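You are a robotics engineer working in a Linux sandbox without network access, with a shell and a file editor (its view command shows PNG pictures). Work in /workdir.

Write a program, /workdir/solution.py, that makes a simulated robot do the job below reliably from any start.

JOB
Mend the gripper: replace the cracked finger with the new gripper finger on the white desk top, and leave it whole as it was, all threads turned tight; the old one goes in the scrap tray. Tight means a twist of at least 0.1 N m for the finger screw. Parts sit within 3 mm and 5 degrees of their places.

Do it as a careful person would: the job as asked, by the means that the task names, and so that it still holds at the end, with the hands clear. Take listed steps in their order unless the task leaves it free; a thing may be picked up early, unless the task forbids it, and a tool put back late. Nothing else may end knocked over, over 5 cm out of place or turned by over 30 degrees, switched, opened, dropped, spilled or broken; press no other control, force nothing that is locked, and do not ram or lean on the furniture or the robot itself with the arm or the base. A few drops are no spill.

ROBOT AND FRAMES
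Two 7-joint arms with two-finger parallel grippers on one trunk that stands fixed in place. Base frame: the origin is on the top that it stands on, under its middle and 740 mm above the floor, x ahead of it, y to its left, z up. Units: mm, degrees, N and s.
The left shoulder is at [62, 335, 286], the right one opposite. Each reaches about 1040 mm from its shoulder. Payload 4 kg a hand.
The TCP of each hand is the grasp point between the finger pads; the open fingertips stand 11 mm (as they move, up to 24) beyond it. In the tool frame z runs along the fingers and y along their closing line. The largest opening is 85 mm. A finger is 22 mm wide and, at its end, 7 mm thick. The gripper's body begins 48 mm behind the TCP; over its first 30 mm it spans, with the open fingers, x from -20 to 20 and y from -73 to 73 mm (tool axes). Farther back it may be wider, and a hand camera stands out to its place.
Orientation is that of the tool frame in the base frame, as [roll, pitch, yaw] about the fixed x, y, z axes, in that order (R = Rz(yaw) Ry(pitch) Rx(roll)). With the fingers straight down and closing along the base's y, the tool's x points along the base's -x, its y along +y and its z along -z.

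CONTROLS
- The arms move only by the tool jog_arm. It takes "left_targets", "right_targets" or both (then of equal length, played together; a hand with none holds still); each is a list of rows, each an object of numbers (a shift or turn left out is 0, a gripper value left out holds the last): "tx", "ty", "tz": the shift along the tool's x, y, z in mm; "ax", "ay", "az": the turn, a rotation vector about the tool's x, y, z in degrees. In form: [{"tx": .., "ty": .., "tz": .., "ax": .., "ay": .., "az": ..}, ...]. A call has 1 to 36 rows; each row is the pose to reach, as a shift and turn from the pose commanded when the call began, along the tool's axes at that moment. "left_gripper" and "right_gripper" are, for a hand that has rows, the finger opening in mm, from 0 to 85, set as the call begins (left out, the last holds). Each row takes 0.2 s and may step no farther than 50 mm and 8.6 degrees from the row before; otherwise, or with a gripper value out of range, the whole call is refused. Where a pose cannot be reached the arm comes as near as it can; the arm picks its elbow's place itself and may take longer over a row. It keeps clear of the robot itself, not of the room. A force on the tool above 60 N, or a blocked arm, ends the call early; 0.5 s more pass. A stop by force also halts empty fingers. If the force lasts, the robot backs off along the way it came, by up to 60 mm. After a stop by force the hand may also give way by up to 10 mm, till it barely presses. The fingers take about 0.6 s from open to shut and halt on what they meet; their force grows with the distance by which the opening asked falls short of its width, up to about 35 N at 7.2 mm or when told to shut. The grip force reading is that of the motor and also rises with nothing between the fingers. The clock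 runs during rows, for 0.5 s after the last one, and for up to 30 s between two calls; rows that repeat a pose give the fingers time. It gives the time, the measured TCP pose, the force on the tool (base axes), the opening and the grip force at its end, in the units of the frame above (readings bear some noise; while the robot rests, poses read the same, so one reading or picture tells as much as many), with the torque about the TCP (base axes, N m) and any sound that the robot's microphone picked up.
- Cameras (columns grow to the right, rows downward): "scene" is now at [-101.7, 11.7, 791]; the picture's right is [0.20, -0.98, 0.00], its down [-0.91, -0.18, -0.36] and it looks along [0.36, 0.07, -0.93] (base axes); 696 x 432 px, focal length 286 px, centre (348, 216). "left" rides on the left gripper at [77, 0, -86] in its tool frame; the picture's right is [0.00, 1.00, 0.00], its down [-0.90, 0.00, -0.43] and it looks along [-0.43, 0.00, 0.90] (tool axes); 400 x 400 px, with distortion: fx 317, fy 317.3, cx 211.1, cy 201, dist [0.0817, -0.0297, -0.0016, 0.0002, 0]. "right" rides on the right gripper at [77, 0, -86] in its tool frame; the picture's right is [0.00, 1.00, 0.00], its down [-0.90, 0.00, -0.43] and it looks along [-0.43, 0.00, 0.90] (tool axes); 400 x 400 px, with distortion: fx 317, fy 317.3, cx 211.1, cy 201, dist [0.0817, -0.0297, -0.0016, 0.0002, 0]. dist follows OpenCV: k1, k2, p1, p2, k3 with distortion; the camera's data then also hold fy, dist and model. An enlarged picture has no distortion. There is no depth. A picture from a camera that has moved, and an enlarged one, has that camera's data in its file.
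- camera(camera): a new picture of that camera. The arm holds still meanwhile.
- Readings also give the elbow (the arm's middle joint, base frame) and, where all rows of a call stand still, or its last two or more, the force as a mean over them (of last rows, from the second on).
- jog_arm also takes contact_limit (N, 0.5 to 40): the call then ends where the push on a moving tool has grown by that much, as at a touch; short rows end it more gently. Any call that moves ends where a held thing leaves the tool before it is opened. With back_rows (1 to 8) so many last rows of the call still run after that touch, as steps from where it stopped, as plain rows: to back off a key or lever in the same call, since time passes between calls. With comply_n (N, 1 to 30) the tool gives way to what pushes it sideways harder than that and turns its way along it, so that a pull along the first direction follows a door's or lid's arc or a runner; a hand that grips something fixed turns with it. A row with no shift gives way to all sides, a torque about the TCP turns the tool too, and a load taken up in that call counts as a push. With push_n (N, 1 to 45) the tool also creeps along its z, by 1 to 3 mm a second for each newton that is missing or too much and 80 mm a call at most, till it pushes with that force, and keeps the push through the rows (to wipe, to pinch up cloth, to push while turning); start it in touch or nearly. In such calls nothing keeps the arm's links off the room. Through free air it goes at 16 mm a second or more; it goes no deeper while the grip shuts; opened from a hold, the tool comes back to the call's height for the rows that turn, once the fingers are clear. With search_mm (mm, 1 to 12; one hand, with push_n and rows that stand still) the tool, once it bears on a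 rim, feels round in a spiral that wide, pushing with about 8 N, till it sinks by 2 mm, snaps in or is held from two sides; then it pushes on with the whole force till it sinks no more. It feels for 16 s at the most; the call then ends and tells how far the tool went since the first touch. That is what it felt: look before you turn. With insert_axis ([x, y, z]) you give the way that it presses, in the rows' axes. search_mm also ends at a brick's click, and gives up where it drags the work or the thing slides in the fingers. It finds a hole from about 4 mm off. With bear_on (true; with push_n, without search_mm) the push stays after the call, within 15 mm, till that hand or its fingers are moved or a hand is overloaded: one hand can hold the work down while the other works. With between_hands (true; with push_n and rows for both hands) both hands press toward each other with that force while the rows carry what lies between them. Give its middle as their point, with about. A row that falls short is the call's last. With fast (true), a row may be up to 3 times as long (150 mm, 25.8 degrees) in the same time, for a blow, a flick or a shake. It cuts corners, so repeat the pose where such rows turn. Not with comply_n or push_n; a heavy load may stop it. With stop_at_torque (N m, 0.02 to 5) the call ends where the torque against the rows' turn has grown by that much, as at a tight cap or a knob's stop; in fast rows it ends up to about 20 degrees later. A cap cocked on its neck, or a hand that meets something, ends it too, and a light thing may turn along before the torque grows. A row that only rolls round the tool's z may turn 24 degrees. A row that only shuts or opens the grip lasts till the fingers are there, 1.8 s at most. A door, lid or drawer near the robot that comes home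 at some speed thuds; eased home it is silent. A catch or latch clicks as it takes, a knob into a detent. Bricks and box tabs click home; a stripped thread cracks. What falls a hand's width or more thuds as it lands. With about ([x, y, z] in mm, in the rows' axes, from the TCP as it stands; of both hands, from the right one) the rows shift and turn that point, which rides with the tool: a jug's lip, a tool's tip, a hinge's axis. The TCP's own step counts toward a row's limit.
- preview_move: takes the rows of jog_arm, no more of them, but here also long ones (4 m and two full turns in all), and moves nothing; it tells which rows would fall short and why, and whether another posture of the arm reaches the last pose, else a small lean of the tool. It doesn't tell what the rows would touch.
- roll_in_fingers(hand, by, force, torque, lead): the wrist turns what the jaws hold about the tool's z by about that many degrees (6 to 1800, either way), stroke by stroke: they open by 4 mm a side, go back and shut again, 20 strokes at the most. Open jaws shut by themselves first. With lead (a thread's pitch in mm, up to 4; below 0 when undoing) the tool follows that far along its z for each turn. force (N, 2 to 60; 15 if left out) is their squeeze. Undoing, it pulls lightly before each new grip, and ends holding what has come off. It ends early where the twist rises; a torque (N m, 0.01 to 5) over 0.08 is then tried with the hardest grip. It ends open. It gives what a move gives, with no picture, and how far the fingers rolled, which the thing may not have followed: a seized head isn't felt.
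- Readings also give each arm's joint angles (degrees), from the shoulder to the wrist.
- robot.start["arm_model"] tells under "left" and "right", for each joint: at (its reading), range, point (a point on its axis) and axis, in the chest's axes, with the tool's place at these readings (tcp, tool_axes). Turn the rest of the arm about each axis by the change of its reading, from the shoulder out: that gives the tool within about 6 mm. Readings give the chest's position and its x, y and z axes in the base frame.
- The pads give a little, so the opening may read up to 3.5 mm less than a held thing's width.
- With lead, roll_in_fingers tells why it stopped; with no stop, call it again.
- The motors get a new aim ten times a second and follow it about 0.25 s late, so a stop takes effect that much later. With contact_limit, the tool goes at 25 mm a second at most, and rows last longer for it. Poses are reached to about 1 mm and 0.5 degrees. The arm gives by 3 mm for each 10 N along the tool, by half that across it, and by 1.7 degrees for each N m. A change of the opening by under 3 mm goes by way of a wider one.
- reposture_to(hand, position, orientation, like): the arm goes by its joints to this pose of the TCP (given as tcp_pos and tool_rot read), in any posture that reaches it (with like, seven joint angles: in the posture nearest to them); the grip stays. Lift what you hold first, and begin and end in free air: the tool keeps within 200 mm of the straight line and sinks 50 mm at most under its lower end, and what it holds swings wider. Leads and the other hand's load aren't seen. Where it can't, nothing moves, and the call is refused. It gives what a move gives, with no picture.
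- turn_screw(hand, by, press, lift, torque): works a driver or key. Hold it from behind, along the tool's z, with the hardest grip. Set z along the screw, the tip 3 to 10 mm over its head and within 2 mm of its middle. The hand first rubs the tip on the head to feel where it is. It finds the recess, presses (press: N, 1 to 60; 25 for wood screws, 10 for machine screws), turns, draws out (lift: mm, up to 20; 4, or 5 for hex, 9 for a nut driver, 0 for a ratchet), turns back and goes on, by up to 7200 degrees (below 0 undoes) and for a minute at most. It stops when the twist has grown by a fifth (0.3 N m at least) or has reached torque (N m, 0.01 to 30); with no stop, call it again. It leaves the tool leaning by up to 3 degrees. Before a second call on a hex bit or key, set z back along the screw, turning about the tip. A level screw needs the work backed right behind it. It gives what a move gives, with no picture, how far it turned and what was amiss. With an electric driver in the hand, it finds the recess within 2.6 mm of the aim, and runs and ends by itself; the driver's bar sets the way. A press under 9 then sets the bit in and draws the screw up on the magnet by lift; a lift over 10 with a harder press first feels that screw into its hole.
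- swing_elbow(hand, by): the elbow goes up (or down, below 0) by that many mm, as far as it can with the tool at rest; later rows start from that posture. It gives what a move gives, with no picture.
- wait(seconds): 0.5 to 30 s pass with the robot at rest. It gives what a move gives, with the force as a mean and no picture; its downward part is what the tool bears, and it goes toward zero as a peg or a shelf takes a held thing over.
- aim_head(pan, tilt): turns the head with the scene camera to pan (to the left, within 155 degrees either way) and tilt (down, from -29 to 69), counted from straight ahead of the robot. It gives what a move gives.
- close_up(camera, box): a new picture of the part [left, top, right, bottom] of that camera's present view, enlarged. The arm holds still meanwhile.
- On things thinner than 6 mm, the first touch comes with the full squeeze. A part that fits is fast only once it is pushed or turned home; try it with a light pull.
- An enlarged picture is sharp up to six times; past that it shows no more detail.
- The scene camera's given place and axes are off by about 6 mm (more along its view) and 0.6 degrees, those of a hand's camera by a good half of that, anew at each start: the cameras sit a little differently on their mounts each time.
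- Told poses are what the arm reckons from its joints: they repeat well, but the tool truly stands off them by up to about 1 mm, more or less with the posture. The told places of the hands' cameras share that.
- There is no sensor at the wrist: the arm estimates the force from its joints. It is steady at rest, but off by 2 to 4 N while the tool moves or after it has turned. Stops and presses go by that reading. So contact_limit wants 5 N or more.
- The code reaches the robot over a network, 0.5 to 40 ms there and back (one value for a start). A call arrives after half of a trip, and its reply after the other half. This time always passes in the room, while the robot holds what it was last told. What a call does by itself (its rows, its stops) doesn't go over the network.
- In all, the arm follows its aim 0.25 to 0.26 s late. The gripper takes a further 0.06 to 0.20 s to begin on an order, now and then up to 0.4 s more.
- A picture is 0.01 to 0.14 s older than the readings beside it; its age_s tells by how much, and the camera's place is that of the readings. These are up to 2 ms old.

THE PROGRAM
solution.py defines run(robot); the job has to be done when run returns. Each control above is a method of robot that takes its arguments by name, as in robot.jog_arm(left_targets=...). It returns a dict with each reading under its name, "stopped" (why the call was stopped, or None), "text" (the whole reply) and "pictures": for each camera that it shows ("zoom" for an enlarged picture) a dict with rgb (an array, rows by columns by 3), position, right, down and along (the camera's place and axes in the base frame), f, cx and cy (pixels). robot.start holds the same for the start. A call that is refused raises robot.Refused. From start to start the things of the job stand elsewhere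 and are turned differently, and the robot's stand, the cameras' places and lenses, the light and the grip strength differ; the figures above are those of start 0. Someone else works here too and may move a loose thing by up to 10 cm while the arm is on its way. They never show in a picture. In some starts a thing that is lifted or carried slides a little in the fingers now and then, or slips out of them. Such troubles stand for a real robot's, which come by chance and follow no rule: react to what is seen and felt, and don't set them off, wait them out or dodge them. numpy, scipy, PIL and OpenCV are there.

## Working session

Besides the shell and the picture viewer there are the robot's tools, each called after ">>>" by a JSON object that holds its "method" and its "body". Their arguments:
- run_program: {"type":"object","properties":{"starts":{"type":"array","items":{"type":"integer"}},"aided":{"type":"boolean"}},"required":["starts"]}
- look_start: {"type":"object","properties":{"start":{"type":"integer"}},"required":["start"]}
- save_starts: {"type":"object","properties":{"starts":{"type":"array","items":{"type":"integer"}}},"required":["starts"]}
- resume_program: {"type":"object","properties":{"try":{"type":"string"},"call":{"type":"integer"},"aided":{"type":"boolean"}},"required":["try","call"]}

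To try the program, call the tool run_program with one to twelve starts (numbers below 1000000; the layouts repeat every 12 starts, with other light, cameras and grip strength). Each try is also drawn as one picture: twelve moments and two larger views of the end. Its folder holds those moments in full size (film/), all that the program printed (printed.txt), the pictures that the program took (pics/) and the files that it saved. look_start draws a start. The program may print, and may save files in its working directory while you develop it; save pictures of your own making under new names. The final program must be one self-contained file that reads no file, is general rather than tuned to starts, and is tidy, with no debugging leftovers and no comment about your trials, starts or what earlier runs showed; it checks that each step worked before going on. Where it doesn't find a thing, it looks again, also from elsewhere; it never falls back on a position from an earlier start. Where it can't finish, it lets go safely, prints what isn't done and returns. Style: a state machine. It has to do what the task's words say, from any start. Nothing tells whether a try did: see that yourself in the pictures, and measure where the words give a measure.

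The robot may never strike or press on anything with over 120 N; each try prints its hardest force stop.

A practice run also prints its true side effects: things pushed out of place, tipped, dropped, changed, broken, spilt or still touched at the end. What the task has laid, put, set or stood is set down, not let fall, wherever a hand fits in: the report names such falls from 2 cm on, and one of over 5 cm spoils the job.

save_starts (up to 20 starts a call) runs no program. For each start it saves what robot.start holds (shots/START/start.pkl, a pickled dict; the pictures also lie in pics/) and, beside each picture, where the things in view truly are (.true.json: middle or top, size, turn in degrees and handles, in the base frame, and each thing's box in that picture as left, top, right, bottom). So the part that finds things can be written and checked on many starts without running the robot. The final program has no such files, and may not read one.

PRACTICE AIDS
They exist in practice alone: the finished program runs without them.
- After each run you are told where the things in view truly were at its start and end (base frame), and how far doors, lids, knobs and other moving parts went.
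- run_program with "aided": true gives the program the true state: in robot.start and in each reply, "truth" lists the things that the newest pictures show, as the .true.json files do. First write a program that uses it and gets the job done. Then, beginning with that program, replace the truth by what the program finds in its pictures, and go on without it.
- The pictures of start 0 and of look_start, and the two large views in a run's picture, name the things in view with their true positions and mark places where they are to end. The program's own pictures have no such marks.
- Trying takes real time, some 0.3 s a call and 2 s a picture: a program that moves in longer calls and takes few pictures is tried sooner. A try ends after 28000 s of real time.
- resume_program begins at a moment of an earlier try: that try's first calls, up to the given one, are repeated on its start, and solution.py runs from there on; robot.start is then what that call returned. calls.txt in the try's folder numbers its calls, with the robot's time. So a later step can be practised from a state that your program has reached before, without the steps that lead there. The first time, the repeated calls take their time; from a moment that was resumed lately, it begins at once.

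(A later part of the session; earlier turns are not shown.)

```bash
cd /workdir && cat src/d_parts.py src/e_bench.py
```

```text
# ---------------------------------------------------------------- the loose parts and how they are held

class Grasp:
    """The tool's pose in a part's frame, the part's width between the pads, and a cost."""

    def __init__(self, pose, width, penalty=0.0):
        self.pose, self.width, self.penalty = pose, width, penalty
        self.opening = 7 + 1.45 * width         # with which the hand comes and goes

    def fits(self, place):
        """Whether it comes from above and keeps the fingertips off the ground."""
        at = place @ self.pose
        return at[2, 2] < -0.45 and apply(at, [(-11, 0, FINGERTIP), (11, 0, FINGERTIP)])[:, 2].min() > 0.5


def either_way(at, back, width, penalty=0.0):
    """Two grasps that come down the z axis of a frame, with the camera on one side and on the other."""
    return [Grasp(at @ downward((0, 0, back), azimuth), width, penalty + azimuth / 300) for azimuth in (0, 180)]


def joined(lists):
    return list(itertools.chain.from_iterable(lists))


def driver_grasps(along, width, penalty=0.0):
    """Across the screwdriver, so far from its rear end."""
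    back = FINGERTIP - min(width, 9)
    return joined(either_way(shift(x=along) @ turn(x=roll) @ turn(y=pitch - DRIVER_DIP), back + abs(roll) / 7 + abs(pitch) / 14,
                             width, penalty + (pitch / 20) ** 2 + (roll / 12) ** 2)
                  for pitch in (0, -12, 12, -24, 24, -34, 34) for roll in (0, -14, 14, -28, 28))


def head_pinches(lean):
    """By the head of a lying screw, the hand leaning toward the head, with the lower corner of the fingertips."""
    inward = 11.0 if abs(lean) < 25 else 3.4
    depth = (4.7 - inward * np.sin(np.radians(abs(lean)))) / np.cos(np.radians(lean))
    at = shift(z=2) @ turn(y=SCREW_TILT - lean) @ shift(x=np.sign(lean) * (11 - inward))
    return either_way(at, FINGERTIP - depth, HEAD_WIDTH, abs(lean) / 30)


# A finger: by the sides of its upright; a fallen one also by its corner, by its foot or by the faces of its upright.
UPRIGHT_GRASPS = joined(either_way(shift(-25, 0, 60) @ turn(y=lean), 15, 22.5, (lean / 28) ** 2)
                        for lean in (0, 15, -15, 30, -30, 45, 60))
FALLEN_GRASPS = joined(
    [either_way(shift(-19, 0, 11) @ turn(y=45), FINGERTIP, 24, 1), either_way(shift(18, 0, 4) @ turn(y=90), 14, 24, 2)]
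    + [either_way(shift(-24, 0, 8) @ turn(y=lean), 14, 24, 1) for lean in (-160, -132, -104)]
    + [either_way(shift(-24.5, 0, 44) @ turn(z=90) @ turn(y=lean), FINGERTIP - 2, 12, 2) for lean in (-90, -55, -35, 35, 55, 90)])

# A screw: standing in a finger, clear of the upright; lying, so that its shank sticks out; and in any way at all.
STANDING = SHANK - FOOT         # a loose screw's head stands so high over the foot
SCREW_PLACES = [frame(hole + (0, 0, STANDING)) for hole in HOLES]
STANDING_PINCHES = (either_way(shift(3, 0, -3), FINGERTIP, HEAD_WIDTH)
                    + either_way(shift(1, 0, -0.9) @ turn(y=12), FINGERTIP, HEAD_WIDTH, 2.4))
CORNER_PINCHES = head_pinches(55)
LOOSE_PINCHES = joined([head_pinches(lean) for lean in (0, -35, 35, 55)] + [
    either_way(shift(z=2) @ turn(y=180), FINGERTIP - 1.3, HEAD_WIDTH)] + [
    either_way(shift(0, aside, -4.5) @ turn(y=SCREW_TILT) @ turn(z=90), FINGERTIP - 3, 17, 4) for aside in (0, -7, 7)])

# The screwdriver: by its neck, so that the other hand can take it; a fallen one also by its grip or its shaft.
NECK_WIDTH, HANDLE_WIDTH, SHAFT_WIDTH = 27.0, 33.5, 6.5
NECK_GRASPS = driver_grasps(NECK, NECK_WIDTH)
DRIVER_GRASPS = joined([NECK_GRASPS, driver_grasps(22, HANDLE_WIDTH), driver_grasps(52, HANDLE_WIDTH),
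                        driver_grasps(130, SHAFT_WIDTH, 6), driver_grasps(170, SHAFT_WIDTH, 9)])

# The first of a part's rests is how it is wanted; from tipped it sinks into a rest from which it can be righted.
Part = namedtuple("Part", "rests tipped grasps balls")
FINGER_PART = Part(FINGER_RESTS, resting(FINGER, turn(x=42) @ FINGER_RESTS[-1]), UPRIGHT_GRASPS + FALLEN_GRASPS,
                   np.vstack([balls_along((-22, 0, 4), (22, 0, 4), 3, 14), balls_along((-22, 0, 28), (-25, 0, 58), 2, 15)]))
PARTS = {"new finger": FINGER_PART, "old finger": FINGER_PART,
         "screw": Part(SCREW_RESTS, shift(z=12) @ turn(y=130), LOOSE_PINCHES, balls_along((0, 0, 0), (0, 0, -8), 2, 6)),
         "screwdriver": Part([shift(z=13) @ turn(y=DRIVER_DIP) @ shift(x=-NECK)], None, DRIVER_GRASPS,
                             np.vstack([balls_along((14, 0, 0), (96, 0, 0), 5, 17), balls_along((120, 0, 0), (200, 0, 0), 5, 5)]))}
FINGER_BOXES = [((0, 0, 4), (32, 12, 4)), ((-23, 0, 39), (9, 12, 31))]
BOXES = {"seat": [((-49, 0, -69), (98, 60, 5)), ((-49, 0, -41), (88, 27, 30)), ((-49, 0, -2), (86, 17, 10)),
                  ((-24, 0, 36), (9, 13, 34)), ((-74, 0, 36), (9, 13, 34))],
         "tray": [((68, 0, 14), (2, 55, 14)), ((-68, 0, 14), (2, 55, 14)), ((0, 53, 14), (70, 2, 14)), ((0, -53, 14), (70, 2, 14))],
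         "screwdriver": [((109, 0, 0), (95, 16, 16))], "screw": [((0, 0, -4), (5, 5, 9))],
         "new finger": FINGER_BOXES, "old finger": FINGER_BOXES}


def load_of(thing, grasp):
    """The balls of a held part, in the tool frame."""
    return moved_balls(inverse(grasp.pose), PARTS[thing].balls)


def middle_of(thing, pose):
    return apply(pose, PARTS[thing].balls[:, :3].mean(0)) if thing in PARTS else pose[:3, 3]

# ---------------------------------------------------------------- the bench: finding, fetching and putting things

SURE = 0.85                 # the least score at which a thing counts as found
LOOK_BACK = 130.0           # a hand looks at a part from so far before its grasp
DESK_CORNERS = [(x, y, 0) for x in (-90, 700) for y in (-520, 520)]
Option = namedtuple("Option", "cost hand poses joints detail stopover", defaults=[None])


def option(hand, poses, penalty=0.0, detail=None, **circumstances):
    cost, joints = hand.plan(poses, **circumstances)
    return Option(cost + penalty, hand, poses, joints, detail)


def dearer(way, by):
    return way._replace(cost=way.cost + by)


def least(options):
    return min((each.cost for each in options), default=np.inf)


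def cheapest(options, purpose):
    best = min(options, key=lambda each: each.cost, default=None)
    if best is None or not np.isfinite(best.cost):
        raise Blocked(f"no arm can reach {purpose}")
    return best


def with_free_hand(options, purpose):
    best = cheapest(options, purpose)
    if best.hand.held:
        raise HandNeeded
    return best


def way_down(hand, place, grasp, near):
    """How a hand puts a part in a place: down from above, then back along its fingers."""
    at = place @ grasp.pose
    return option(hand, [raised(at, 80), at, at @ shift(z=-LOOK_BACK)], 0.0, grasp, opening=grasp.opening, load=NOTHING, near=near)


def is_propped(thing, pose):
    """Whether it is the screwdriver and leans on something."""
    return thing == "screwdriver" and apply(pose, [(CAP, 0, -5), (NECK, 0, 0)])[:, 2].max() > 21


def ground_under(finger):
    """The height of what a finger with this pose rests on."""
    return round(apply(finger, np.vstack(FINGER))[:, 2].min())


class Bench:
    """The two hands, the cameras and what is known of the things on the desk."""

    def __init__(self, robot):
        self.link, self.room = Link(robot), Room()
        self.hands = left, right = [Hand(name, self.link, self.room) for name in ("left", "right")]
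        left.other, right.other = right, left
        self.head = Eye("scene", self.link)
        self.eyes = {hand: Eye(hand.name, self.link, hand.pose) for hand in self.hands}
        self.places = {}            # thing -> its pose when last seen
        self.lost = set()           # things that are there no more
        self.misses = []            # points where a closer look did not bear out what was seen
        self.bare = self.room.bare  # the newest map of the bare desk
        self.seats = {}             # calibrated hand -> the cracked finger's seat as that hand reckons it

    def note(self, thing, pose):
        self.places[thing] = pose
        self.lost.discard(thing)
        if "finger" not in thing or self.support(thing) != "seat":
            self.room.things[thing] = [(pose @ frame(middle), half) for middle, half in BOXES[thing]]
            self.room.claim([thing], 15)
        if thing == "seat":
            self.room.middle = apply(pose, BOXES["seat"][0][0])

    def mislay(self, thing, where=None):
        self.lost.add(thing)
        self.room.things.pop(thing, None)
        if where is not None:
            self.places[thing] = frame(where)

    def holder(self, thing):
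        return next((hand for hand in self.hands if hand.held == thing), None)

    def support(self, finger):
        """What a finger rests on, as far as is known."""
        if finger not in self.places or finger in self.lost or self.holder(finger):
            return None
        return {TRAY_FLOOR: "tray", POCKET_FLOOR: "seat"}.get(ground_under(self.places[finger]), "desk")

    def park_both(self):
        for hand in sorted(self.hands, key=lambda hand: -hand.pose[2, 3]):
            hand.park(hand.other.body())

    # looking

    def view(self, hand, point, half):
        return self.eyes[hand].close(hand.pose, point, half)

    def panorama(self):
        view = self.head.panorama(DESK_CORNERS)
        self.bare = find_bare(view)
        self.room.bare = np.maximum(self.room.bare, self.bare)
        return view

    def overlook(self, point, earlier=()):
        """Brings a hand's camera high over the point, well away from those of earlier views; returns the hand."""
        def sameness(hand, pose):
            camera = apply(pose, self.eyes[hand].mount[:3, 3])
            return sum(max(0.0, 6 - norm(camera - view.pose[:3, 3]) / 25) for view in earlier)

        options = [option(hand, [pose], hand.busy + 3 * (hand not in self.seats) + sameness(hand, pose)
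                          + distance(hand.pose, pose) / 300 + norm(aside) / 150)
                   for hand in self.hands for azimuth in range(0, 360, 45)
                   for aside in ((0, 0, 0), (0, -100, 0), (0, 100, 0), (120, 0, 0), (240, 0, 0))
                   for pose in [level((*point[:2], 480 if hand.held else 360), azimuth) @ downward(aside, 0)]]
        best = cheapest(options, "a place to look from")
        best.hand.go(best.poses[0], best.joints)
        return best.hand

    def candidates(self, thing, view):
        """(score, pose) of what looks like the thing, best first."""
        room = self.room
        if "finger" in thing:
            found = find_loose_fingers(view, "tan" if thing == "old finger" else "orange", self.places["seat"])
        elif thing == "screw":
            found = [(score + 0.04 * (look_up(room.bare, pose[:3, 3]) > 12), pose) for score, pose in find_screws(view)
                     if gap_to_boxes(pose[:3, 3], room.boxes(but=["screw", "tray"])) > 7]
        else:
            found = {"seat": find_mounts, "tray": find_trays, "screwdriver": find_drivers}[thing](view)
        found = [(score - 0.07 * any(norm(pose[:3, 3] - miss) < 30 for miss in self.misses), pose) for score, pose in found
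                 if not self.seats or thing == "screwdriver" or room.knows(pose[:3, 3])]
        last = self.places[thing][:3, 3] if thing in self.places else np.full(3, 1e4)
        return sorted(found, key=lambda each: -each[0] - 0.03 * (norm(each[1][:3, 3] - last) < 30))

    def spot(self, thing, view, hand=None):
        """Notes the thing's pose if the view shows it clearly; given the hand that sees it, enlarges what is doubtful."""
        found = self.candidates(thing, view)
        if thing == "screwdriver" and thing in self.lost:
            return bool(found) and self.size_up(apply(found[0][1], (NECK, 0, 0)))
        if found and found[0][0] > SURE:
            self.note(thing, found[0][1])
            return True
        return hand is not None and thing in PARTS and any(
            self.spot(thing, self.close_view(hand, thing, pose)) for score, pose in found[:4] if score > 0.5)

    def close_view(self, hand, thing, pose):
        return self.view(hand, middle_of(thing, pose), 14 + np.ptp(PARTS[thing].balls[:, :3], axis=0).max())

    def look(self, hand, thing):
        return self.spot(thing, self.eyes[hand].wide(), hand)

    def size_up(self, point):
        """Looks at a fallen screwdriver from three sides, since it may lean on something."""
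        views = []
        for _ in range(3):
            views.append(self.eyes[self.overlook(point, views)].wide())
            greens = [middle for _, middle in views[-1].blobs(views[-1].mask("green"), 60, 60, 4000, whole=False)]
            point = np.mean(greens, axis=0) if greens else point
        score, pose = fit_driver(views)
        if score < 0.7:
            return False
        lying = level(apply(pose, (NECK, 0, 0)) * (1, 1, 0), heading(pose[:3, 0])) @ PARTS["screwdriver"].rests[0]
        self.note("screwdriver", pose if is_propped("screwdriver", pose) else lying)
        return True

    def search(self, thing, panorama=None):
        """Looks for the thing with the head's camera, then with the hands' from ever farther afield."""
        if panorama is None:
            self.park_both()
            panorama = self.panorama()
        if self.spot(thing, panorama) or any(self.look(hand, thing) for hand in self.hands):
            return
        middle = self.places.get(thing, self.places.get("seat", shift(250)))[:2, 3]
        grid = sorted(itertools.product((100, 320, 540), (-440, -220, 0, 220, 440)), key=lambda at: norm(at - middle))
        doubtful = [pose[:2, 3] for score, pose in self.candidates(thing, panorama)[:2] if score > 0.5]
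        for point in doubtful[:1] + [middle] + doubtful[1:] + grid:
            try:
                hand = self.overlook(point)
            except Blocked:
                continue
            view = self.eyes[hand].wide()
            self.room.bare = np.maximum(self.room.bare, find_bare(view))
            if self.spot(thing, view, hand):
                return
        raise Missing(f"the {thing} is nowhere to be seen")

    def calibrate(self, hand):
        """Finds the errors of the hand's camera by looking at the cracked finger's screws from all round."""
        seat = self.places["seat"]
        heads = HOLES + (0, 0, HEAD_RIM)
        stops = []
        for azimuth, heights in ((-100, (100, 130)), (-50, (176, 140)), (0, (100, 130)), (50, (176, 140)), (100, (100, 130))):
            options = [option(hand, [seat @ downward((9, 0, height), azimuth + aside)], rank + abs(aside) / 15, opening=85)
                       for rank, height in enumerate(heights) for aside in (0, -15, 15)]
            best = min(options, key=lambda each: each.cost)
            if best.cost < 5:
                stops.append(best)
        if len(stops) < 4:
            return
        if norm(stops[0].joints - hand.joints) > norm(stops[-1].joints - hand.joints):
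            stops.reverse()
        hand.go(raised(stops[0].poses[0], 40), np.vstack([hand.plan([raised(stops[0].poses[0], 40)] + stops[0].poses)[1]]
                                                         + [stop.joints for stop in stops]))
        found = find_fingers(self.view(hand, apply(seat, (0, 0, 20)), 75), "tan", POCKET_FLOOR, FINGER_RESTS[:1])
        score, seen = max(found, key=lambda each: each[0], default=(0, None))
        if score < 0.8 or distance(seen, seat) > 40:
            self.search("seat")
            raise Trouble("the cracked finger is not where it seemed to be")
        over = seen @ inverse(seat)
        sightings = []
        for stop in stops:
            try:
                hand.travel(over @ stop.poses[0], stop.joints[0])
            except Blocked:
                continue
            view = self.view(hand, apply(seen, heads.mean(0)), 30)
            places, clearness = find_circles(view, seen, heads, HEAD_WIDTH, 14)
            if clearness.min() > 0.3:
                sightings.append((view, view.pixels(places)))
        if len(sightings) < 3:
            raise Trouble("the cracked finger's screws cannot be made out")
        seen = adjust(sightings, seen)[1]
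        sightings = [(view, view.pixels(find_circles(view, seen, heads, HEAD_WIDTH, 2)[0])) for view, _ in sightings]
        correction, seen, misfit = adjust(sightings, seen)
        if misfit > 0.7:
            raise Trouble(f"the views of the {hand.name} camera do not agree")
        self.eyes[hand].correction, self.seats[hand] = correction, seen
        for thing in ("seat", "old finger"):
            self.note(thing, seen)

    # fetching and putting

    def picks(self, thing, pose, grasps, near=None):
        """The ways to take up a part that has this pose; each begins with a pose to look from."""
        for hand, grasp in itertools.product(self.hands, grasps):
            if grasp.fits(pose):
                way = way_down(hand, pose, grasp, near or [thing])
                if np.isfinite(way.cost):
                    yield Option(way.cost + grasp.penalty + hand.busy, hand, way.poses[::-1], way.joints[::-1], grasp)

    def free_spots(self, point):
        """Some free points of the desk, near the work and near this point."""
        bare = GROUND[::4, ::4][self.bare[::4, ::4] > 45]
        spots = []
        for spot in bare[np.argsort(norm(bare - point) + 2 * np.maximum(look_up(self.room.remote, bare), 0))]:
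            if len(spots) < 12 and all(norm(spot - other) > 65 for other in spots) and gap_to_boxes(spot, self.room.boxes()) > 42:
                spots.append(spot)
        return spots

    def has_room(self, thing, place):
        balls = moved_balls(place, PARTS[thing].balls)
        gaps = np.minimum(look_up(self.bare, balls), gap_to_boxes(balls[:, :3], self.room.boxes(but=[thing])) - 10)
        return (gaps - balls[:, 3]).min() > 5

    def stopovers(self, thing, pose, onward):
        """The ways to put a part elsewhere on the desk, so that onward has a way from there, or soon will."""
        part = PARTS[thing]
        picks = sorted(self.picks(thing, pose, part.grasps), key=lambda pick: pick.cost)[:50]
        wanted, lying = part.rests[0], max(part.rests, key=lambda rest: rest[2, :3] @ pose[2, :3])
        righting = [grasp for grasp in part.grasps if grasp.fits(wanted)]
        prospects = [(wanted, lambda place: least(onward(place)))]
        if lying is not wanted:
            prospects += [(part.tipped, lambda place: 40), (lying, lambda place: 20 + least(self.picks(thing, place, righting)))]
        for spot, yaw, (rest, prospect) in itertools.product(self.free_spots(middle_of(thing, pose)), range(0, 360, 45), prospects):
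            place = level(spot, yaw) @ rest
            ways = [dearer(pick, way_down(pick.hand, place, pick.detail, [thing]).cost)
                    for pick in picks if pick.detail.fits(place)] if self.has_room(thing, place) else []
            if np.isfinite(least(ways)):
                yield dearer(cheapest(ways, "the desk"), prospect(place) + distance(pose, place) / 150)._replace(stopover=place)

    def approach(self, thing, options_for):
        """Brings a hand over the thing, looking again until it lies where the plan has it.

        options_for gives the ways to deal with the thing at a pose; each begins with a pose to look from."""
        for _ in range(6):
            planned = self.places[thing]
            best = (cheapest if thing == "tray" else with_free_hand)(options_for(planned), f"the {thing}")
            best.hand.go(best.poses[0], best.joints)
            if not best.hand.held:
                best.hand.release(best.detail.opening)
            if is_propped(thing, planned):
                return best
            if not self.look(best.hand, thing):
                best.hand.shunned.append(best.poses[0])
                self.misses.append(planned[:3, 3])
                self.search(thing)
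            elif distance(planned, self.places[thing]) < 30 or thing == "tray" and norm((planned - self.places[thing])[:3, 3]) < 25:
                return best
        raise Trouble(f"the {thing} does not stay where it was seen")

    def fetch(self, thing, onward):
        """Grips a part: for its goal if onward has a way there, else for a stopover. Returns the hand."""
        def options(pose):
            direct = [] if is_propped(thing, pose) else list(onward(pose))
            return direct if np.isfinite(least(direct)) else self.stopovers(thing, pose, onward)

        best = self.approach(thing, options)
        hand, grasp, seen = best.hand, best.detail, self.places[thing]
        hand.move(seen @ grasp.pose @ shift(z=-70))
        if is_propped(thing, seen):
            self.mislay(thing)
        elif self.spot(thing, self.close_view(hand, thing, seen)) and distance(seen, self.places[thing]) > 15:
            raise Trouble(f"the {thing} is not quite where it seemed to be")
        at = self.places[thing] @ grasp.pose
        hand.move(at @ shift(z=-32))
        if hand.feel(at @ shift(z=10 * is_propped(thing, seen)), 4.0) and difference(hand.pose, at)[0][2] > 8:
            hand.shunned.append(best.poses[0])
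            raise Trouble(f"something is in the way of the {thing}")
        hand.take(thing, grasp, best.stopover)
        self.lost.discard(thing)
        self.room.things.pop(thing, None)
        return hand

    def put(self, hand, place, near):
        """Sets the held part down in a place, and draws the hand back to look from."""
        thing, best = hand.held, cheapest([way_down(hand, place, hand.grasp, near)], f"a place for the {hand.held}")
        if distance(hand.aim, best.poses[0]) > 5:
            hand.go(best.poses[0], best.joints)
        hand.set_down(best.poses[1])
        self.note(thing, place)
        hand.move(best.poses[2])

    def put_aside(self, hand):
        """Lowers whatever the hand holds onto a free spot, as flat as it can, and lets it go."""
        options = []
        for spot, azimuth, lean in itertools.product(self.free_spots(hand.pose[:3, 3]), range(0, 360, 60), (0, 30, 60)):
            pose = turn(z=azimuth) @ turn(y=lean) @ turn(x=180)
            load = moved_balls(pose, hand.load)
            at = frame(spot - (*load[:, :2].mean(0), (load[:, 2] - load[:, 3]).min())) @ pose
            options.append(option(hand, [raised(at, 80), at], moved_balls(at, hand.load)[:, 2].mean() / 10))
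        thing, best = hand.held, cheapest(options, "a free spot")
        hand.go(best.poses[0], best.joints)
        hand.set_down(raised(best.poses[1], -5))
        self.mislay(thing, hand.pose[:3, 3])
        hand.back_off()
```

```bash
cd /workdir && cat src/f_driver.py
```

```text
# ---------------------------------------------------------------- the screwdriver
# One hand picks it up by the neck and passes it to the other, which holds it from behind.

TIP_AT_PALM = (0.0, 0.0, 156.0)     # the tip in the tool frame when the rear end touches the palm
ASKEW = 11.0                        # with the tip farther from the tool's axis, the handle is gripped anew
BLACK_END = 0.8                     # seen from the hand, the tip seems to end so much too early
STROKE = 49.0                       # half of a stroke: a quarter turn and the bit's play
PRESS = 2.6                         # the bit is aimed so far below where it rests
SEATED, LOOSE = 0.8, 5.3            # the tip's height over the foot in a seated and in a loose screw
NUDGES = np.array([(0, 0)] + [turn(z=angle)[:2, 0] * reach for reach in (1.6, 3) for angle in range(0, 360, 60)])
TWIST = 0.35                        # N m at which tightening stops


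class Screwdriver:
    """Fetching, using and putting back the screwdriver."""

    def __init__(self, bench):
        self.bench = bench
        self.home = None            # where it was first picked up and has to lie in the end
        self.tip = np.array(TIP_AT_PALM)
        self.sight = None           # the camera's line to the black tip, in the tool frame
        self.azimuth = None         # the middle of the strokes
        self.place = None           # where the axis of the screw being turned meets the foot
        self.entry = np.zeros(2)    # how far from there the recess takes the tip as a stroke begins
        self.entries = []           # the same for each stroke since the screw was last looked at
        self.heights = [SEATED, SEATED]     # of the tip over the foot, in each screw

    @property
    def hand(self):
        return self.bench.holder("screwdriver")

    @property
    def from_behind(self):
        return self.hand.grasp.pose[0, 2] > 0.9

    @property
    def astray(self):
        """Whether it has yet to be put back."""
        if self.home is None or self.hand or "screwdriver" in self.bench.lost:
            return self.home is not None
        offset, spin = difference(*(pose @ shift(x=DRIVER_LENGTH / 2) for pose in (self.home, self.bench.places["screwdriver"])))
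        return norm(offset) > 30 or norm(spin) > 18

    @property
    def bit(self):
        """The frame at the tip, z along the shaft, in the tool frame.

        Along the pads the handle may both slide and tip; each is taken to account for half."""
        return frame(self.tip) @ turn(*np.degrees(np.cross((0, 0, 1), unit(self.tip * (0.5, 1, 1)))))

    @property
    def rear_grasp(self):
        return Grasp(shift(x=DRIVER_LENGTH) @ turn(y=90) @ inverse(self.bit), HANDLE_WIDTH)

    def upright(self, point, azimuth):
        """The tool pose that holds the screwdriver plumb with its tip at the point."""
        return downward(point, azimuth) @ inverse(self.bit)

    # from the desk to the working hand and back

    def work_options(self, hand):
        seat = self.bench.seats[hand]
        outward, load = heading(seat[:3, 0]), load_of("screwdriver", self.rear_grasp)
        for aside in range(-140, 141, 20):
            azimuth = outward + aside
            poses = [self.upright(apply(seat, (9, 0, 90)), outward + np.clip(aside, -100, 100))]
            poses += [self.upright(apply(seat, hole + (0, 0, rise)), azimuth + swing)
                      for hole, rise in zip(HOLES, (30, 0)) for swing in (-STROKE, STROKE)]
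            yield option(hand, poses, abs(aside) / 200, azimuth, opening=HANDLE_WIDTH, load=load, near=["seat"])

    def way_home(self, hand, grasp):
        return dearer(way_down(hand, self.home, grasp, ["screwdriver"]), grasp.penalty)

    def ways_home(self, hand):
        return [self.way_home(hand, grasp) for grasp in NECK_GRASPS]

    def meeting(self, picker, grasp):
        """Where the two hands can both hold it, as low and as near to the middle of the work as may be."""
        worker, room, behind = picker.other, self.bench.room, self.rear_grasp
        spots = [((max(look_up(room.remote, (x, y)) + 40, 0) / 45) ** 2 + abs(y) / 150 + z / 70, (x, y, z))
                 for x in range(200, 500, 50) for y in (-80, 0, 80) for z in (260, 320, 380, 440)]
        toward = heading(picker.arm.shoulder - worker.arm.shoulder)
        load, best = load_of("screwdriver", grasp), (np.inf,)
        for remoteness, spot in sorted(spots):
            if remoteness + 1.5 > best[0]:
                break
            for aside, dip, roll in itertools.product((-30, 0, 30), (25, 40, 55), (-25, 0, 25)):
                pose = level(spot, toward + aside) @ turn(y=dip) @ turn(x=roll) @ shift(x=-60)
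                at = pose @ grasp.pose
                neck = option(picker, [at @ shift(z=-70), at], remoteness, opening=grasp.opening, load=load)
                for quarter in range(4 if neck.cost < best[0] else 0):
                    at = pose @ turn(x=90 * quarter) @ behind.pose
                    rear = option(worker, [at @ shift(z=-90), at], opening=behind.opening, load=NOTHING)
                    if neck.cost + rear.cost < best[0]:
                        others = picker.body(neck.joints, grasp.opening, NOTHING)
                        if worker.clearance(rear.joints, worker.tool_balls(behind.opening, NOTHING), others).min() > 3:
                            best = (neck.cost + rear.cost, neck, rear)
        if not np.isfinite(best[0]):
            raise Trouble("the hands cannot meet to pass the screwdriver")
        return best[1:]

    def pick_up(self, sequel):
        """Lifts it by the neck; sequel gives the cost of what follows, for a hand and a grasp."""
        hand = self.bench.fetch("screwdriver", lambda pose: [
            dearer(pick, sequel(pick.hand, pick.detail)) for pick in self.bench.picks("screwdriver", pose, NECK_GRASPS)])
        if self.home is None:
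            self.home = self.bench.places["screwdriver"]
        hand.lift()

    def pass_on(self):
        """From the hand at its neck to the other one, which takes it from behind."""
        picker, worker = self.hand, self.hand.other
        self.tip = np.array(TIP_AT_PALM)
        neck, rear = self.meeting(picker, picker.grasp)
        picker.go(neck.poses[1], neck.joints[1:])
        worker.release(self.rear_grasp.opening)
        worker.travel(rear.poses[0], rear.joints[0])
        worker.move(rear.poses[1] @ shift(z=-60))
        if worker.press(rear.poses[1] @ shift(z=-10), 9) > 4:
            worker.move(rear.poses[0])
            self.bench.put_aside(picker)
            raise Trouble("the screwdriver's handle did not enter the jaws")
        worker.touch(rear.poses[1] @ shift(z=12), 6, 1.5)
        worker.take("screwdriver", self.rear_grasp)
        picker.release()
        picker.move(neck.poses[0])

    def pass_back(self):
        worker, picker = self.hand, self.hand.other
        grasp = cheapest(self.ways_home(picker), "the screwdriver's place").detail
        neck, rear = self.meeting(picker, grasp)
        worker.go(rear.poses[1], rear.joints[1:])
        picker.release(grasp.opening)
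        picker.travel(neck.poses[0], neck.joints[0])
        picker.move(neck.poses[1] @ shift(z=-40))
        if picker.press(neck.poses[1], 9) > 5:
            picker.move(neck.poses[0])
            raise Trouble("the screwdriver's neck does not enter the jaws")
        picker.take("screwdriver", grasp)
        worker.release()
        worker.move(rear.poses[0])

    def lay_down(self):
        hand = self.hand
        self.bench.put(hand, self.home, ["screwdriver"])
        if not self.bench.look(hand, "screwdriver"):
            self.bench.mislay("screwdriver")

    # at the screws

    def set_length(self, length):
        origin, ray = self.sight
        black = origin + ray * (length - BLACK_END - origin[2]) / ray[2]
        self.tip = black + BLACK_END * unit(black)

    def sight_tip(self, hover):
        """Looks at the tip over bare desk until two views agree."""
        hand, views, last = self.hand, [], None
        offsets = sorted(itertools.product(range(-180, 181, 45), repeat=2), key=norm)
        for spot in (shift(*offset) @ hover.poses[0] for offset in offsets):
            tip, camera = apply(spot, [self.tip, self.bench.eyes[hand].mount[:3, 3]])
            behind = np.linspace(tip, tip + (tip - camera) * tip[2] / (camera - tip)[2], 20)
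            if gap_to_boxes(behind, self.bench.room.boxes()).min() < 12 or hand.plan([hand.aim, spot])[0] > hover.cost + 4:
                continue
            hand.move(spot)
            views.append(self.bench.view(hand, apply(hand.pose, self.tip), 28))
            pixel = find_bit(views, views[-1].pixel_size(tip))
            if pixel is not None and last is not None and norm(pixel - last) < 2:
                return apply(inverse(hand.pose), views[-1].pose[:3, 3]), views[-1].ray(pixel) @ hand.pose[:3, :3]
            if len(views) == 6:
                break
            last = pixel
        raise Trouble("the screwdriver's tip cannot be made out")

    def measure(self):
        """Finds the tip in the hand, by sight and by a touch on the finger's foot; tells whether the grip will do."""
        hand = self.hand
        best = cheapest(self.work_options(hand), "the screws")
        self.azimuth, self.entry = best.detail, np.zeros(2)
        hand.go(best.poses[0], best.joints)
        self.sight = self.sight_tip(best)
        self.set_length(self.tip[2])
        if norm(self.tip[:2]) > ASKEW:
            return False
        foot = apply(self.bench.seats[hand], (9, 7, FOOT))
        hand.move(self.upright(foot + (0, 0, 82), self.azimuth))
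        hand.move(self.upright(foot + (0, 0, 14), self.azimuth))
        touched = hand.feel(self.upright(foot - (0, 0, 12), self.azimuth))
        length = self.tip[2] + apply(hand.pose, self.tip)[2] - foot[2]
        self.draw_out()
        if not touched or abs(length - TIP_AT_PALM[2]) > 14:
            raise Trouble("the screwdriver's tip did not meet the foot")
        self.set_length(length)
        return True

    def aim_at(self, index):
        """Finds a screw's place by looking at it with the tip right above it."""
        hand = self.hand
        seat = self.bench.seats[hand]
        outward = heading(seat[:3, 0])
        rim = np.array([0, 0, HEAD_RIM + self.heights[index] - SEATED])
        head = HOLES[index] + rim
        hand.move(raised(hand.aim, max(seat[2, 3] + 40 - apply(hand.aim, self.tip)[2], 0)))
        hand.move(self.upright(apply(seat, head + (0, 0, 32)), outward + np.clip(wrap(self.azimuth - outward), -100, 100)))
        places, clearness = find_circles(self.bench.view(hand, apply(seat, head), 20), seat, [head], HEAD_WIDTH, 3)
        if clearness[0] < 0.25:
            raise Trouble("a screw's head is not where it should be")
        self.place, self.entries = places[0] - rim, []

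    def over_screw(self, rise, swing):
        return self.upright(self.place + (0, 0, rise), self.azimuth + swing)

    def tip_offset(self, pose):
        return apply(pose, self.tip) - self.place

    def straighten_arm(self):
        """Brings the elbow back where the strokes have let it wander toward something."""
        hand, pose = self.hand, raised(self.hand.aim, 30)
        postures = hand.plan([pose], near=["seat"])[1]
        now, planned = (hand.elbow_room(joints) for joints in (hand.joints, postures[0]))
        if now < min(60, planned - 15):
            hand.move(pose)
            hand.reposture(pose, postures[0])

    def set_in(self, height, swing):
        """Lifts the bit, turns it back to this angle and sets it into the recess, feeling round if it misses."""
        hand = self.hand
        now = wrap(heading(hand.aim[:3, 0]) - self.azimuth)
        poses = hand.line(self.over_screw(height + 5, now), 12)
        poses += [shift(*self.entry) @ self.over_screw(height + 5.5, angle)
                  for angle in np.linspace(now, swing, int(abs(now - swing) / 8.3) + 2)]
        for nudge in NUDGES:
            stopped = hand.play(poses)
            aside = shift(*self.entry + nudge - 0.8 * (self.tip_offset(hand.pose) - self.tip_offset(hand.aim))[:2])
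            if stopped or hand.play([aside @ self.over_screw(height + rise, swing) for rise in (1, -PRESS)]):
                raise Trouble("the screwdriver met something on its way into the screw")
            reached = self.tip_offset(hand.pose)
            if reached[2] < height - 1.5:
                break
            if reached[2] < height + 2.1:
                self.entry = self.entry + 0.7 * (reached[:2] - self.entry)
                self.entries.append(self.entry)
                if norm(self.entry) > 3.5 or norm(self.entry - self.entries[:3][-1]) > 2.2:
                    raise Trouble("the screwdriver has shifted in the jaws")
                return
            poses = [raised(hand.aim, PRESS + 5.5), poses[-1]]
        raise Trouble("the screwdriver does not find the recess")

    def stroke(self, index, way, **options):
        """A quarter turn of a screw (way 1 undoes, -1 tightens); tells whether the turn was stopped."""
        hand, height = self.hand, self.heights[index]
        self.straighten_arm()
        self.set_in(height, -way * STROKE)
        turning = [self.over_screw(height - PRESS, way * angle) for angle in np.linspace(-STROKE, STROKE, 13)[1:]]
        stopped = hand.play(turning, **options)
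        reached = self.tip_offset(hand.pose)[2]
        if abs(reached - height) > 1.8:
            raise Trouble("the screwdriver has left the recess")
        self.heights[index] = np.clip(reached, SEATED - 0.6, LOOSE + 0.6)
        return stopped is not None

    def draw_out(self):
        self.hand.move(raised(self.hand.pose, 30))

    def undo(self, index):
        """Turns a screw out until it rises no more."""
        self.aim_at(index)
        history = []
        while len(history) < 6 or np.mean(history[-3:]) - np.mean(history[-6:-3]) > 0.25 or history[-1] < LOOSE - 1:
            if len(history) > 10 and history[-1] - history[-10] < 0.5:
                raise Trouble("the screw does not come up")
            self.stroke(index, 1)
            history.append(self.heights[index])
        self.draw_out()

    def run_in(self, index, until):
        """Turns a screw in until the tip is down to that height, or until it is tight; tells whether it is."""
        self.aim_at(index)
        history, stops = [], 0
        while stops < 2 and self.heights[index] > until:
            if len(history) > 10 and history[-10] - history[-1] < 0.5:
                raise Trouble("the screw does not go in")
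            stops += self.stroke(index, -1, stop_at_torque=TWIST) and self.heights[index] < SEATED + 0.8
            history.append(self.heights[index])
        self.draw_out()
        return stops == 2
```

```bash
cd /workdir && cat src/g_job.py
```

```text
# ---------------------------------------------------------------- the job

TRIES = 8                   # a state is given up when it has come round so often without any progress
CLEAR = 0.2                 # the least clearness at which a hole or a screw's head counts as seen
BOTH = frozenset({0, 1})    # the outer and the inner screw


def foot_views(hand, finger):
    """Poses from which a hand sees both holes of a standing finger."""
    return [option(hand, [above], hand.busy + distance(hand.pose, above) / 100 + lean / 12, load=NOTHING)
            for azimuth in (-100, -50, 0, 50, 100) for lean in (0, 12)
            for above in [finger @ turn(y=lean) @ downward((9, 0, 112), azimuth)]]


class Job:
    """The state machine. Each state does one step, checks it and returns the name of the next state."""

    def __init__(self, robot):
        self.bench = Bench(robot)
        self.driver = Screwdriver(self.bench)
        self.state = "decide"
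        self.visits = Counter()
        self.stages = set()             # how far the work has been at any time
        self.done = {"count_screws"}    # the states whose work is done
        self.undone, self.left = set(), set(BOTH)                       # screws of the old finger
        self.filled, self.tight, self.checked = set(), set(), set()     # screws of the new one

    def run(self):
        while self.state != "done":
            self.visits[self.state] += 1
            try:
                self.state = getattr(self, self.state)()
            except HandNeeded:
                self.state = "pass_driver_back"
            except Trouble as trouble:
                self.state = self.react(trouble)
        left = [work for _, done, work in self.steps() if not done]
        left += ["put the screwdriver back"] if self.driver.astray else []
        print(f"Not done: {'; '.join(left)}." if left else "The gripper is mended.")

    def steps(self):
        """(state, whether its work is done, that work) in their order."""
        bench, done = self.bench, self.done
        scrapped = bench.support("old finger") == "tray" and (not self.left or bench.places["old finger"][2, 2] > 0.99)
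        return [("rise", "rise" in done, "raise the hands"),
                ("survey", "survey" in done, "find the things"),
                ("calibrate", "calibrate" in done, "measure the gripper"),
                ("undo_screws", self.undone == BOTH, "undo the screws"),
                ("take_old_finger", scrapped, "put the cracked finger in the scrap tray"),
                ("take_new_finger", bench.support("new finger") == "seat", "fit the new finger"),
                ("align_new_finger", "align_new_finger" in done, "align the new finger"),
                ("count_screws", "count_screws" in done, "see which screws are in"),
                ("take_screw" if self.left else "take_loose_screw", self.filled == BOTH, "put both screws in the new finger"),
                ("tighten_screws", self.tight == BOTH, "tighten both screws"),
                ("check_screws", self.checked == BOTH, "check that both screws are tight"),
                ("inspect", "inspect" in done, "check the work")]

    def next_step(self):
        bench, driver = self.bench, self.driver
        if any(hand.held and hand.stopover is not None for hand in bench.hands):
            return "stop_over"
        for thing, state in (("old finger", "scrap_old_finger"), ("new finger", "fit_new_finger"), ("screw", "set_screw")):
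            if bench.holder(thing):
                return state
        if bench.lost - {"screw"}:
            return "find_lost"
        state = next((state for state, done, _ in self.steps() if not done), "leave")
        needs_driver = state in ("undo_screws", "tighten_screws", "check_screws")
        if driver.hand and not driver.from_behind:
            return "pass_driver" if needs_driver else "lay_driver"
        if needs_driver:
            return state if driver.hand else "pick_driver"
        if driver.astray and (state in ("inspect", "leave") or self.visits[state] >= TRIES / 2):
            return "pass_driver_back" if driver.hand else "retrieve_driver"
        return state

    def decide(self):
        """Chooses the next step by what the hands hold and by what is done."""
        stage = (*(done for _, done, _ in self.steps()), len(self.filled), *np.round(self.driver.heights))
        if stage not in self.stages and not self.visits["give_up"]:
            self.stages.add(stage)
            self.visits.clear()
        state = "give_up" if self.visits["give_up"] else self.next_step()
        state = state if self.visits[state] < TRIES else "give_up"
        return state if self.visits[state] < TRIES else "done"

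    def finished(self):
        self.done.add(self.state)
        return "decide"

    # when something has gone wrong

    def react(self, trouble):
        print(f"{self.state}: {trouble}")
        if isinstance(trouble, Slip):
            self.bench.mislay(trouble.thing, trouble.where)
            if trouble.thing == "screw":
                self.left = set(BOTH)
        if isinstance(trouble, Missing):
            self.visits[self.state] += TRIES // 3
        return "decide" if self.state == "recover" else "recover"

    def recover(self):
        for hand in sorted(self.bench.hands, key=lambda hand: hand.busy):
            hand.back_off()
        return "decide"

    def find_lost(self):
        self.bench.search(min(self.bench.lost - {"screw"}))
        return "decide"

    def stop_over(self):
        hand = next(hand for hand in self.bench.hands if hand.held and hand.stopover is not None)
        try:
            self.bench.put(hand, hand.stopover, [hand.held])
        except Blocked:
            self.bench.put_aside(hand)
        return "decide"

    def give_up(self):
        """Puts down what the hands hold, the screwdriver in its place if that can be done."""
        for hand in sorted(self.bench.hands, key=lambda hand: hand.held == "screwdriver"):
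            if hand.held == "screwdriver" and hand.stopover is None and self.visits["give_up"] < TRIES / 2:
                return "pass_driver_back" if self.driver.from_behind else "lay_driver"
            if hand.held:
                self.bench.put_aside(hand)
        return self.leave()

    # getting to know the bench

    def rise(self):
        hands = self.bench.hands
        for hand in hands:
            hand.move(raised(hand.aim, max(0, hand.home[2, 3] - hand.aim[2, 3])))
        for hand in sorted(hands, key=lambda hand: -abs(hand.pose[1, 3])):
            hand.travel(hand.home, hand.plan([hand.home])[1][0])
        return self.finished()

    def survey(self):
        bench = self.bench
        bench.link.call("aim_head", pan=0, tilt=69)
        panorama = bench.panorama()
        for eye in bench.eyes.values():
            eye.wide()
        for thing in ("seat", "tray", "new finger", "screwdriver"):
            if thing not in bench.places:
                bench.search(thing, panorama)
        bench.room.claim(bench.room.things)
        return self.finished()

    def calibrate(self):
        bench = self.bench
        for hand in sorted(bench.hands, key=lambda hand: norm(bench.places["screwdriver"][:3, 3] - hand.arm.shoulder)):
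            if hand not in bench.seats and (not bench.seats or self.visits["calibrate"] < TRIES / 2):
                bench.calibrate(hand)
        if not bench.seats:
            raise Trouble("no hand reaches the cracked finger")
        return self.finished()

    # the screwdriver

    def efforts(self):
        """For each hand, the cost of working the screwdriver with it while the other one does the rest."""
        bench, driver = self.bench, self.driver
        chores = [] if self.undone == BOTH else [
            list(self.new_finger_ways(bench.places["new finger"])),
            [way for _, place in self.tray_places(bench.places["tray"]) for way in self.screw_ways(place, 1)]]
        efforts = dict.fromkeys(bench.hands, np.inf)
        for hand in bench.seats:
            missed = any(least(way for way in ways if way.hand is not hand) > least(ways) + BUSY for ways in chores)
            way_back = 0.0 if driver.home is None else least(driver.ways_home(hand.other))
            efforts[hand] = least(driver.work_options(hand)) + BUSY * missed + way_back
        return efforts

    def pick_driver(self):
        efforts = self.efforts()
        self.driver.pick_up(lambda hand, _: efforts[hand.other])
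        return "decide"

    def retrieve_driver(self):
        """Picks up a fallen screwdriver that is needed no more."""
        driver = self.driver
        passed = {hand: 3 * BUSY + least(driver.ways_home(hand)) for hand in self.bench.hands}
        driver.pick_up(lambda hand, grasp: min(driver.way_home(hand, grasp).cost, passed[hand]))
        return "decide"

    def pass_driver(self):
        self.driver.pass_on()
        return "decide"

    def pass_driver_back(self):
        self.driver.pass_back()
        return "lay_driver"

    def regrip_driver(self):
        self.driver.pass_back()
        return "pass_driver"

    def lay_driver(self):
        driver = self.driver
        if not np.isfinite(driver.way_home(driver.hand, driver.hand.grasp).cost):
            driver.pass_on()
            driver.pass_back()
        driver.lay_down()
        return "decide"

    def undo_screws(self):
        if not self.driver.measure():
            return "regrip_driver"
        for index in sorted(BOTH - self.undone):
            self.driver.undo(index)
            self.undone.add(index)
        return "decide"

    def tighten_screws(self):
        if not self.driver.measure():
            return "regrip_driver"
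        for index, until in ((1, LOOSE - 2), (0, -np.inf), (1, -np.inf)):
            if index not in self.tight and self.driver.heights[index] > until and self.driver.run_in(index, until):
                self.tight.add(index)
        return "decide"

    def check_screws(self):
        """Tries both screws once more, with the tip measured anew."""
        if not self.driver.measure():
            return "regrip_driver"
        for index in sorted(BOTH - self.checked):
            self.driver.run_in(index, -np.inf)
            self.checked.add(index)
        return "decide"

    # the fingers

    def way_to_seat(self, hand, thing, grasp):
        """How a hand puts the new finger on its seat, or a screw in the next hole, the inner one first.

        A screw that is held askew may go in somewhat tilted."""
        place = self.bench.seats[hand] @ (SCREW_PLACES[max(BOTH - self.filled, default=1)] if thing == "screw" else np.eye(4))
        tilts = (0, 7, 15, 22) if thing == "screw" and grasp.pose[2, 2] > -0.95 else (0,)
        return min((dearer(way_down(hand, place @ turn(y=-tilt), grasp, ["seat"]), (tilt / 9) ** 2) for tilt in tilts),
                   key=lambda way: way.cost)

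    def transfers(self, thing, pose, grasps, near=None):
        """The ways to take up a part that also serve to put it in its place on the gripper."""
        for pick in self.bench.picks(thing, pose, grasps, near):
            if pick.hand in self.bench.seats:
                there = self.way_to_seat(pick.hand, thing, pick.detail)
                yield dearer(pick, there.cost + np.nan_to_num(np.abs(there.joints[0] - pick.joints[-1]).max()) / 70)

    def new_finger_ways(self, pose):
        return self.transfers("new finger", pose, UPRIGHT_GRASPS)

    def screw_ways(self, finger, index):
        return self.transfers("screw", finger @ SCREW_PLACES[index], STANDING_PINCHES, ["old finger"])

    def tray_places(self, tray):
        """(cost of fetching its screws, pose) of the ways for the old finger to stand in the tray."""
        places = [level((*tray[:2, 3], TRAY_FLOOR), yaw) for yaw in range(0, 360, 30)]
        return [(least(self.screw_ways(place, 1)), place) for place in places]

    def view_foot(self, hand, finger):
        best = cheapest(foot_views(hand, finger), "a place to look at the finger from")
        hand.go(best.poses[0], best.joints)
        return self.bench.view(hand, apply(finger, HOLES.mean(0) + (0, 0, 4)), 30)

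    def sight_screws(self, hand, finger):
        """The places of the loose screws in a standing finger, by their holes."""
        view = self.view_foot(hand, finger)
        heads, clearness = find_circles(view, finger, HOLES + (0, 0, STANDING + HEAD_RIM), HEAD_WIDTH, 6)
        return {index: heads[index] - (0, 0, HEAD_RIM) for index in BOTH if clearness[index] > CLEAR and shows_steel(view, heads[index])}

    def take_old_finger(self):
        bench = self.bench
        places, mounted = self.tray_places(bench.places["tray"]), bench.support("old finger") == "seat"

        @functools.lru_cache(None)
        def sequel(hand, grasp):
            return min(cost + way_down(hand, place, grasp, ["old finger"]).cost for cost, place in places)

        def onward(pose):
            picks = bench.picks("old finger", pose, UPRIGHT_GRASPS, ["seat"] if mounted else None)
            return [dearer(pick, sequel(pick.hand, pick.detail)) for pick in picks if pick.hand in bench.seats or not mounted]

        hand = bench.fetch("old finger", onward)
        at = hand.aim
        if mounted and hand.press(raised(at, 14), 12) > 4:
            hand.move(at, step=3)
            hand.release()
            self.undone.clear()
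            raise Trouble("a screw still holds the cracked finger")
        hand.lift()
        return "decide"

    def scrap_old_finger(self):
        bench, hand = self.bench, self.bench.holder("old finger")

        def options(tray):
            for (cost, place), aside in itertools.product(self.tray_places(tray), (-115, 115)):
                at = place @ hand.grasp.pose
                poses = [at @ shift(35, aside, -240), raised(at, 140), at, at @ shift(z=-LOOK_BACK)]
                yield option(hand, poses, cost + distance(hand.pose, poses[0]) / 200, place, load=NOTHING, near=["old finger"])

        best = bench.approach("tray", options)
        place = level((*bench.places["tray"][:2, 3], TRAY_FLOOR), heading(best.detail[:3, 0]))
        for height in (140, 80):
            hand.move(raised(place @ hand.grasp.pose, height))
        bench.put(hand, place, ["old finger"])
        return "decide"

    def take_new_finger(self):
        self.bench.fetch("new finger", self.new_finger_ways).lift()
        return "decide"

    def fit_new_finger(self):
        hand = self.bench.holder("new finger")
        self.bench.put(hand, self.bench.seats[hand], ["seat"])
        return "decide"

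    def align_new_finger(self):
        """Shifts the new finger until its holes lie over the threads."""
        bench = self.bench
        looks = {hand: least(foot_views(hand, seat)) for hand, seat in bench.seats.items()}
        best = with_free_hand([dearer(self.way_to_seat(hand, "new finger", grasp), grasp.penalty + looks[hand])
                               for hand in bench.seats for grasp in UPRIGHT_GRASPS], "the new finger")
        hand, grasp, seat, finger = best.hand, best.detail, bench.seats[best.hand], bench.places["new finger"]
        for tolerance in (0.6, 0.6, 0.7, 0.7, 0.8, 0.8):
            holes, clearness = find_circles(self.view_foot(hand, finger), finger, HOLES, HOLE_WIDTH, 5)
            if clearness.min() < CLEAR:
                bench.mislay("new finger")
                raise Trouble("the new finger's holes are not to be seen")
            if norm(holes - apply(seat, HOLES)).max() < tolerance:
                return self.finished()
            finger = level(holes.mean(0), heading(holes[0] - holes[1])) @ frame(-HOLES.mean(0))
            hand.travel(raised(finger @ grasp.pose, 40), best.joints[0])
            hand.move(finger @ grasp.pose @ shift(z=-28), grasp.opening)
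            hand.move(finger @ grasp.pose, step=14)
            hand.take("new finger", grasp)
            seated, finger = seat @ inverse(finger) @ hand.pose, seat
            hand.move(raised(seated, 2))
            hand.press(raised(seated, -1.5), 10)
            hand.release()
            bench.note("new finger", seat)
            hand.move(raised(hand.aim, 40))
        raise Trouble("the new finger does not come to lie over the threads")

    # the screws

    def take_screw(self):
        """Pinches a screw out of the old finger, if one is still there."""
        bench, index = self.bench, max(self.left)
        best = bench.approach("old finger", lambda pose: self.screw_ways(pose, index))
        hand, grasp, finger = best.hand, best.detail, bench.places["old finger"]
        screws = self.sight_screws(hand, finger)
        self.left = set(screws)
        if index in screws:
            at = level(screws[index], heading(finger[:3, 0])) @ grasp.pose
            hand.travel(raised(at, 80), best.joints[2])
            hand.move(raised(at, 16))
            hand.move(at, step=6)
            hand.take("screw", grasp)
            hand.grasp = Grasp(grasp.pose @ shift(x=difference(at, hand.pose)[0][0]), grasp.width)
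            self.left.remove(index)
            hand.lift()
        return "decide"

    def take_loose_screw(self):
        """Picks up a screw that has fallen; if there is none, the old finger gets another look."""
        bench = self.bench
        try:
            if "screw" not in bench.places or "screw" in bench.lost:
                bench.search("screw")
            bench.fetch("screw", lambda pose: self.transfers("screw", pose, CORNER_PINCHES)).lift()
        except Missing:
            bench.mislay("screw")
            self.left = set(BOTH)
            self.done.discard("count_screws")
            raise
        return "decide"

    def set_screw(self):
        hand = self.bench.holder("screw")
        there = cheapest([self.way_to_seat(hand, "screw", hand.grasp)], "the new finger")
        self.done.discard("count_screws")
        hand.go(there.poses[0], there.joints)
        at = there.poses[1]
        above = frame((at @ inverse(hand.grasp.pose))[:3, 2] * (SHANK, SHANK, 0)) @ at      # with its tip over the hole
        hand.move(raised(above, 14), step=25)
        for across, along in ((0, 0), (0, 0.9), (0, -0.9), (0.8, 0), (-0.8, 0), (0, 1.8), (0, -1.8), (0, 2.7), (0, -2.7)):
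            aim = at @ shift(along, across)
            hand.move(raised(above @ shift(along, across), FOOT + 2.5))
            if hand.press(raised(between(above, at, 0.2) @ shift(along, across), FOOT - 3), 9) < 1.4:
                break
        else:
            raise Trouble("the screw does not find its hole")
        hand.press(raised(aim, -2), 9)
        hand.move(hand.pose)
        hand.release()
        self.bench.mislay("screw")
        hand.move(raised(aim, 90))
        return "decide"

    def count_screws(self):
        seats = self.bench.seats
        hand = with_free_hand([view for hand in seats for view in foot_views(hand, seats[hand])], "the new finger").hand
        self.filled = set(self.sight_screws(hand, seats[hand]))
        self.driver.heights = [LOOSE, LOOSE]
        return self.finished()

    # the end

    def inspect(self):
        self.bench.search("old finger")
        return self.finished()

    def leave(self):
        self.bench.park_both()
        return "done"


def run(robot):
    Job(robot).run()
```

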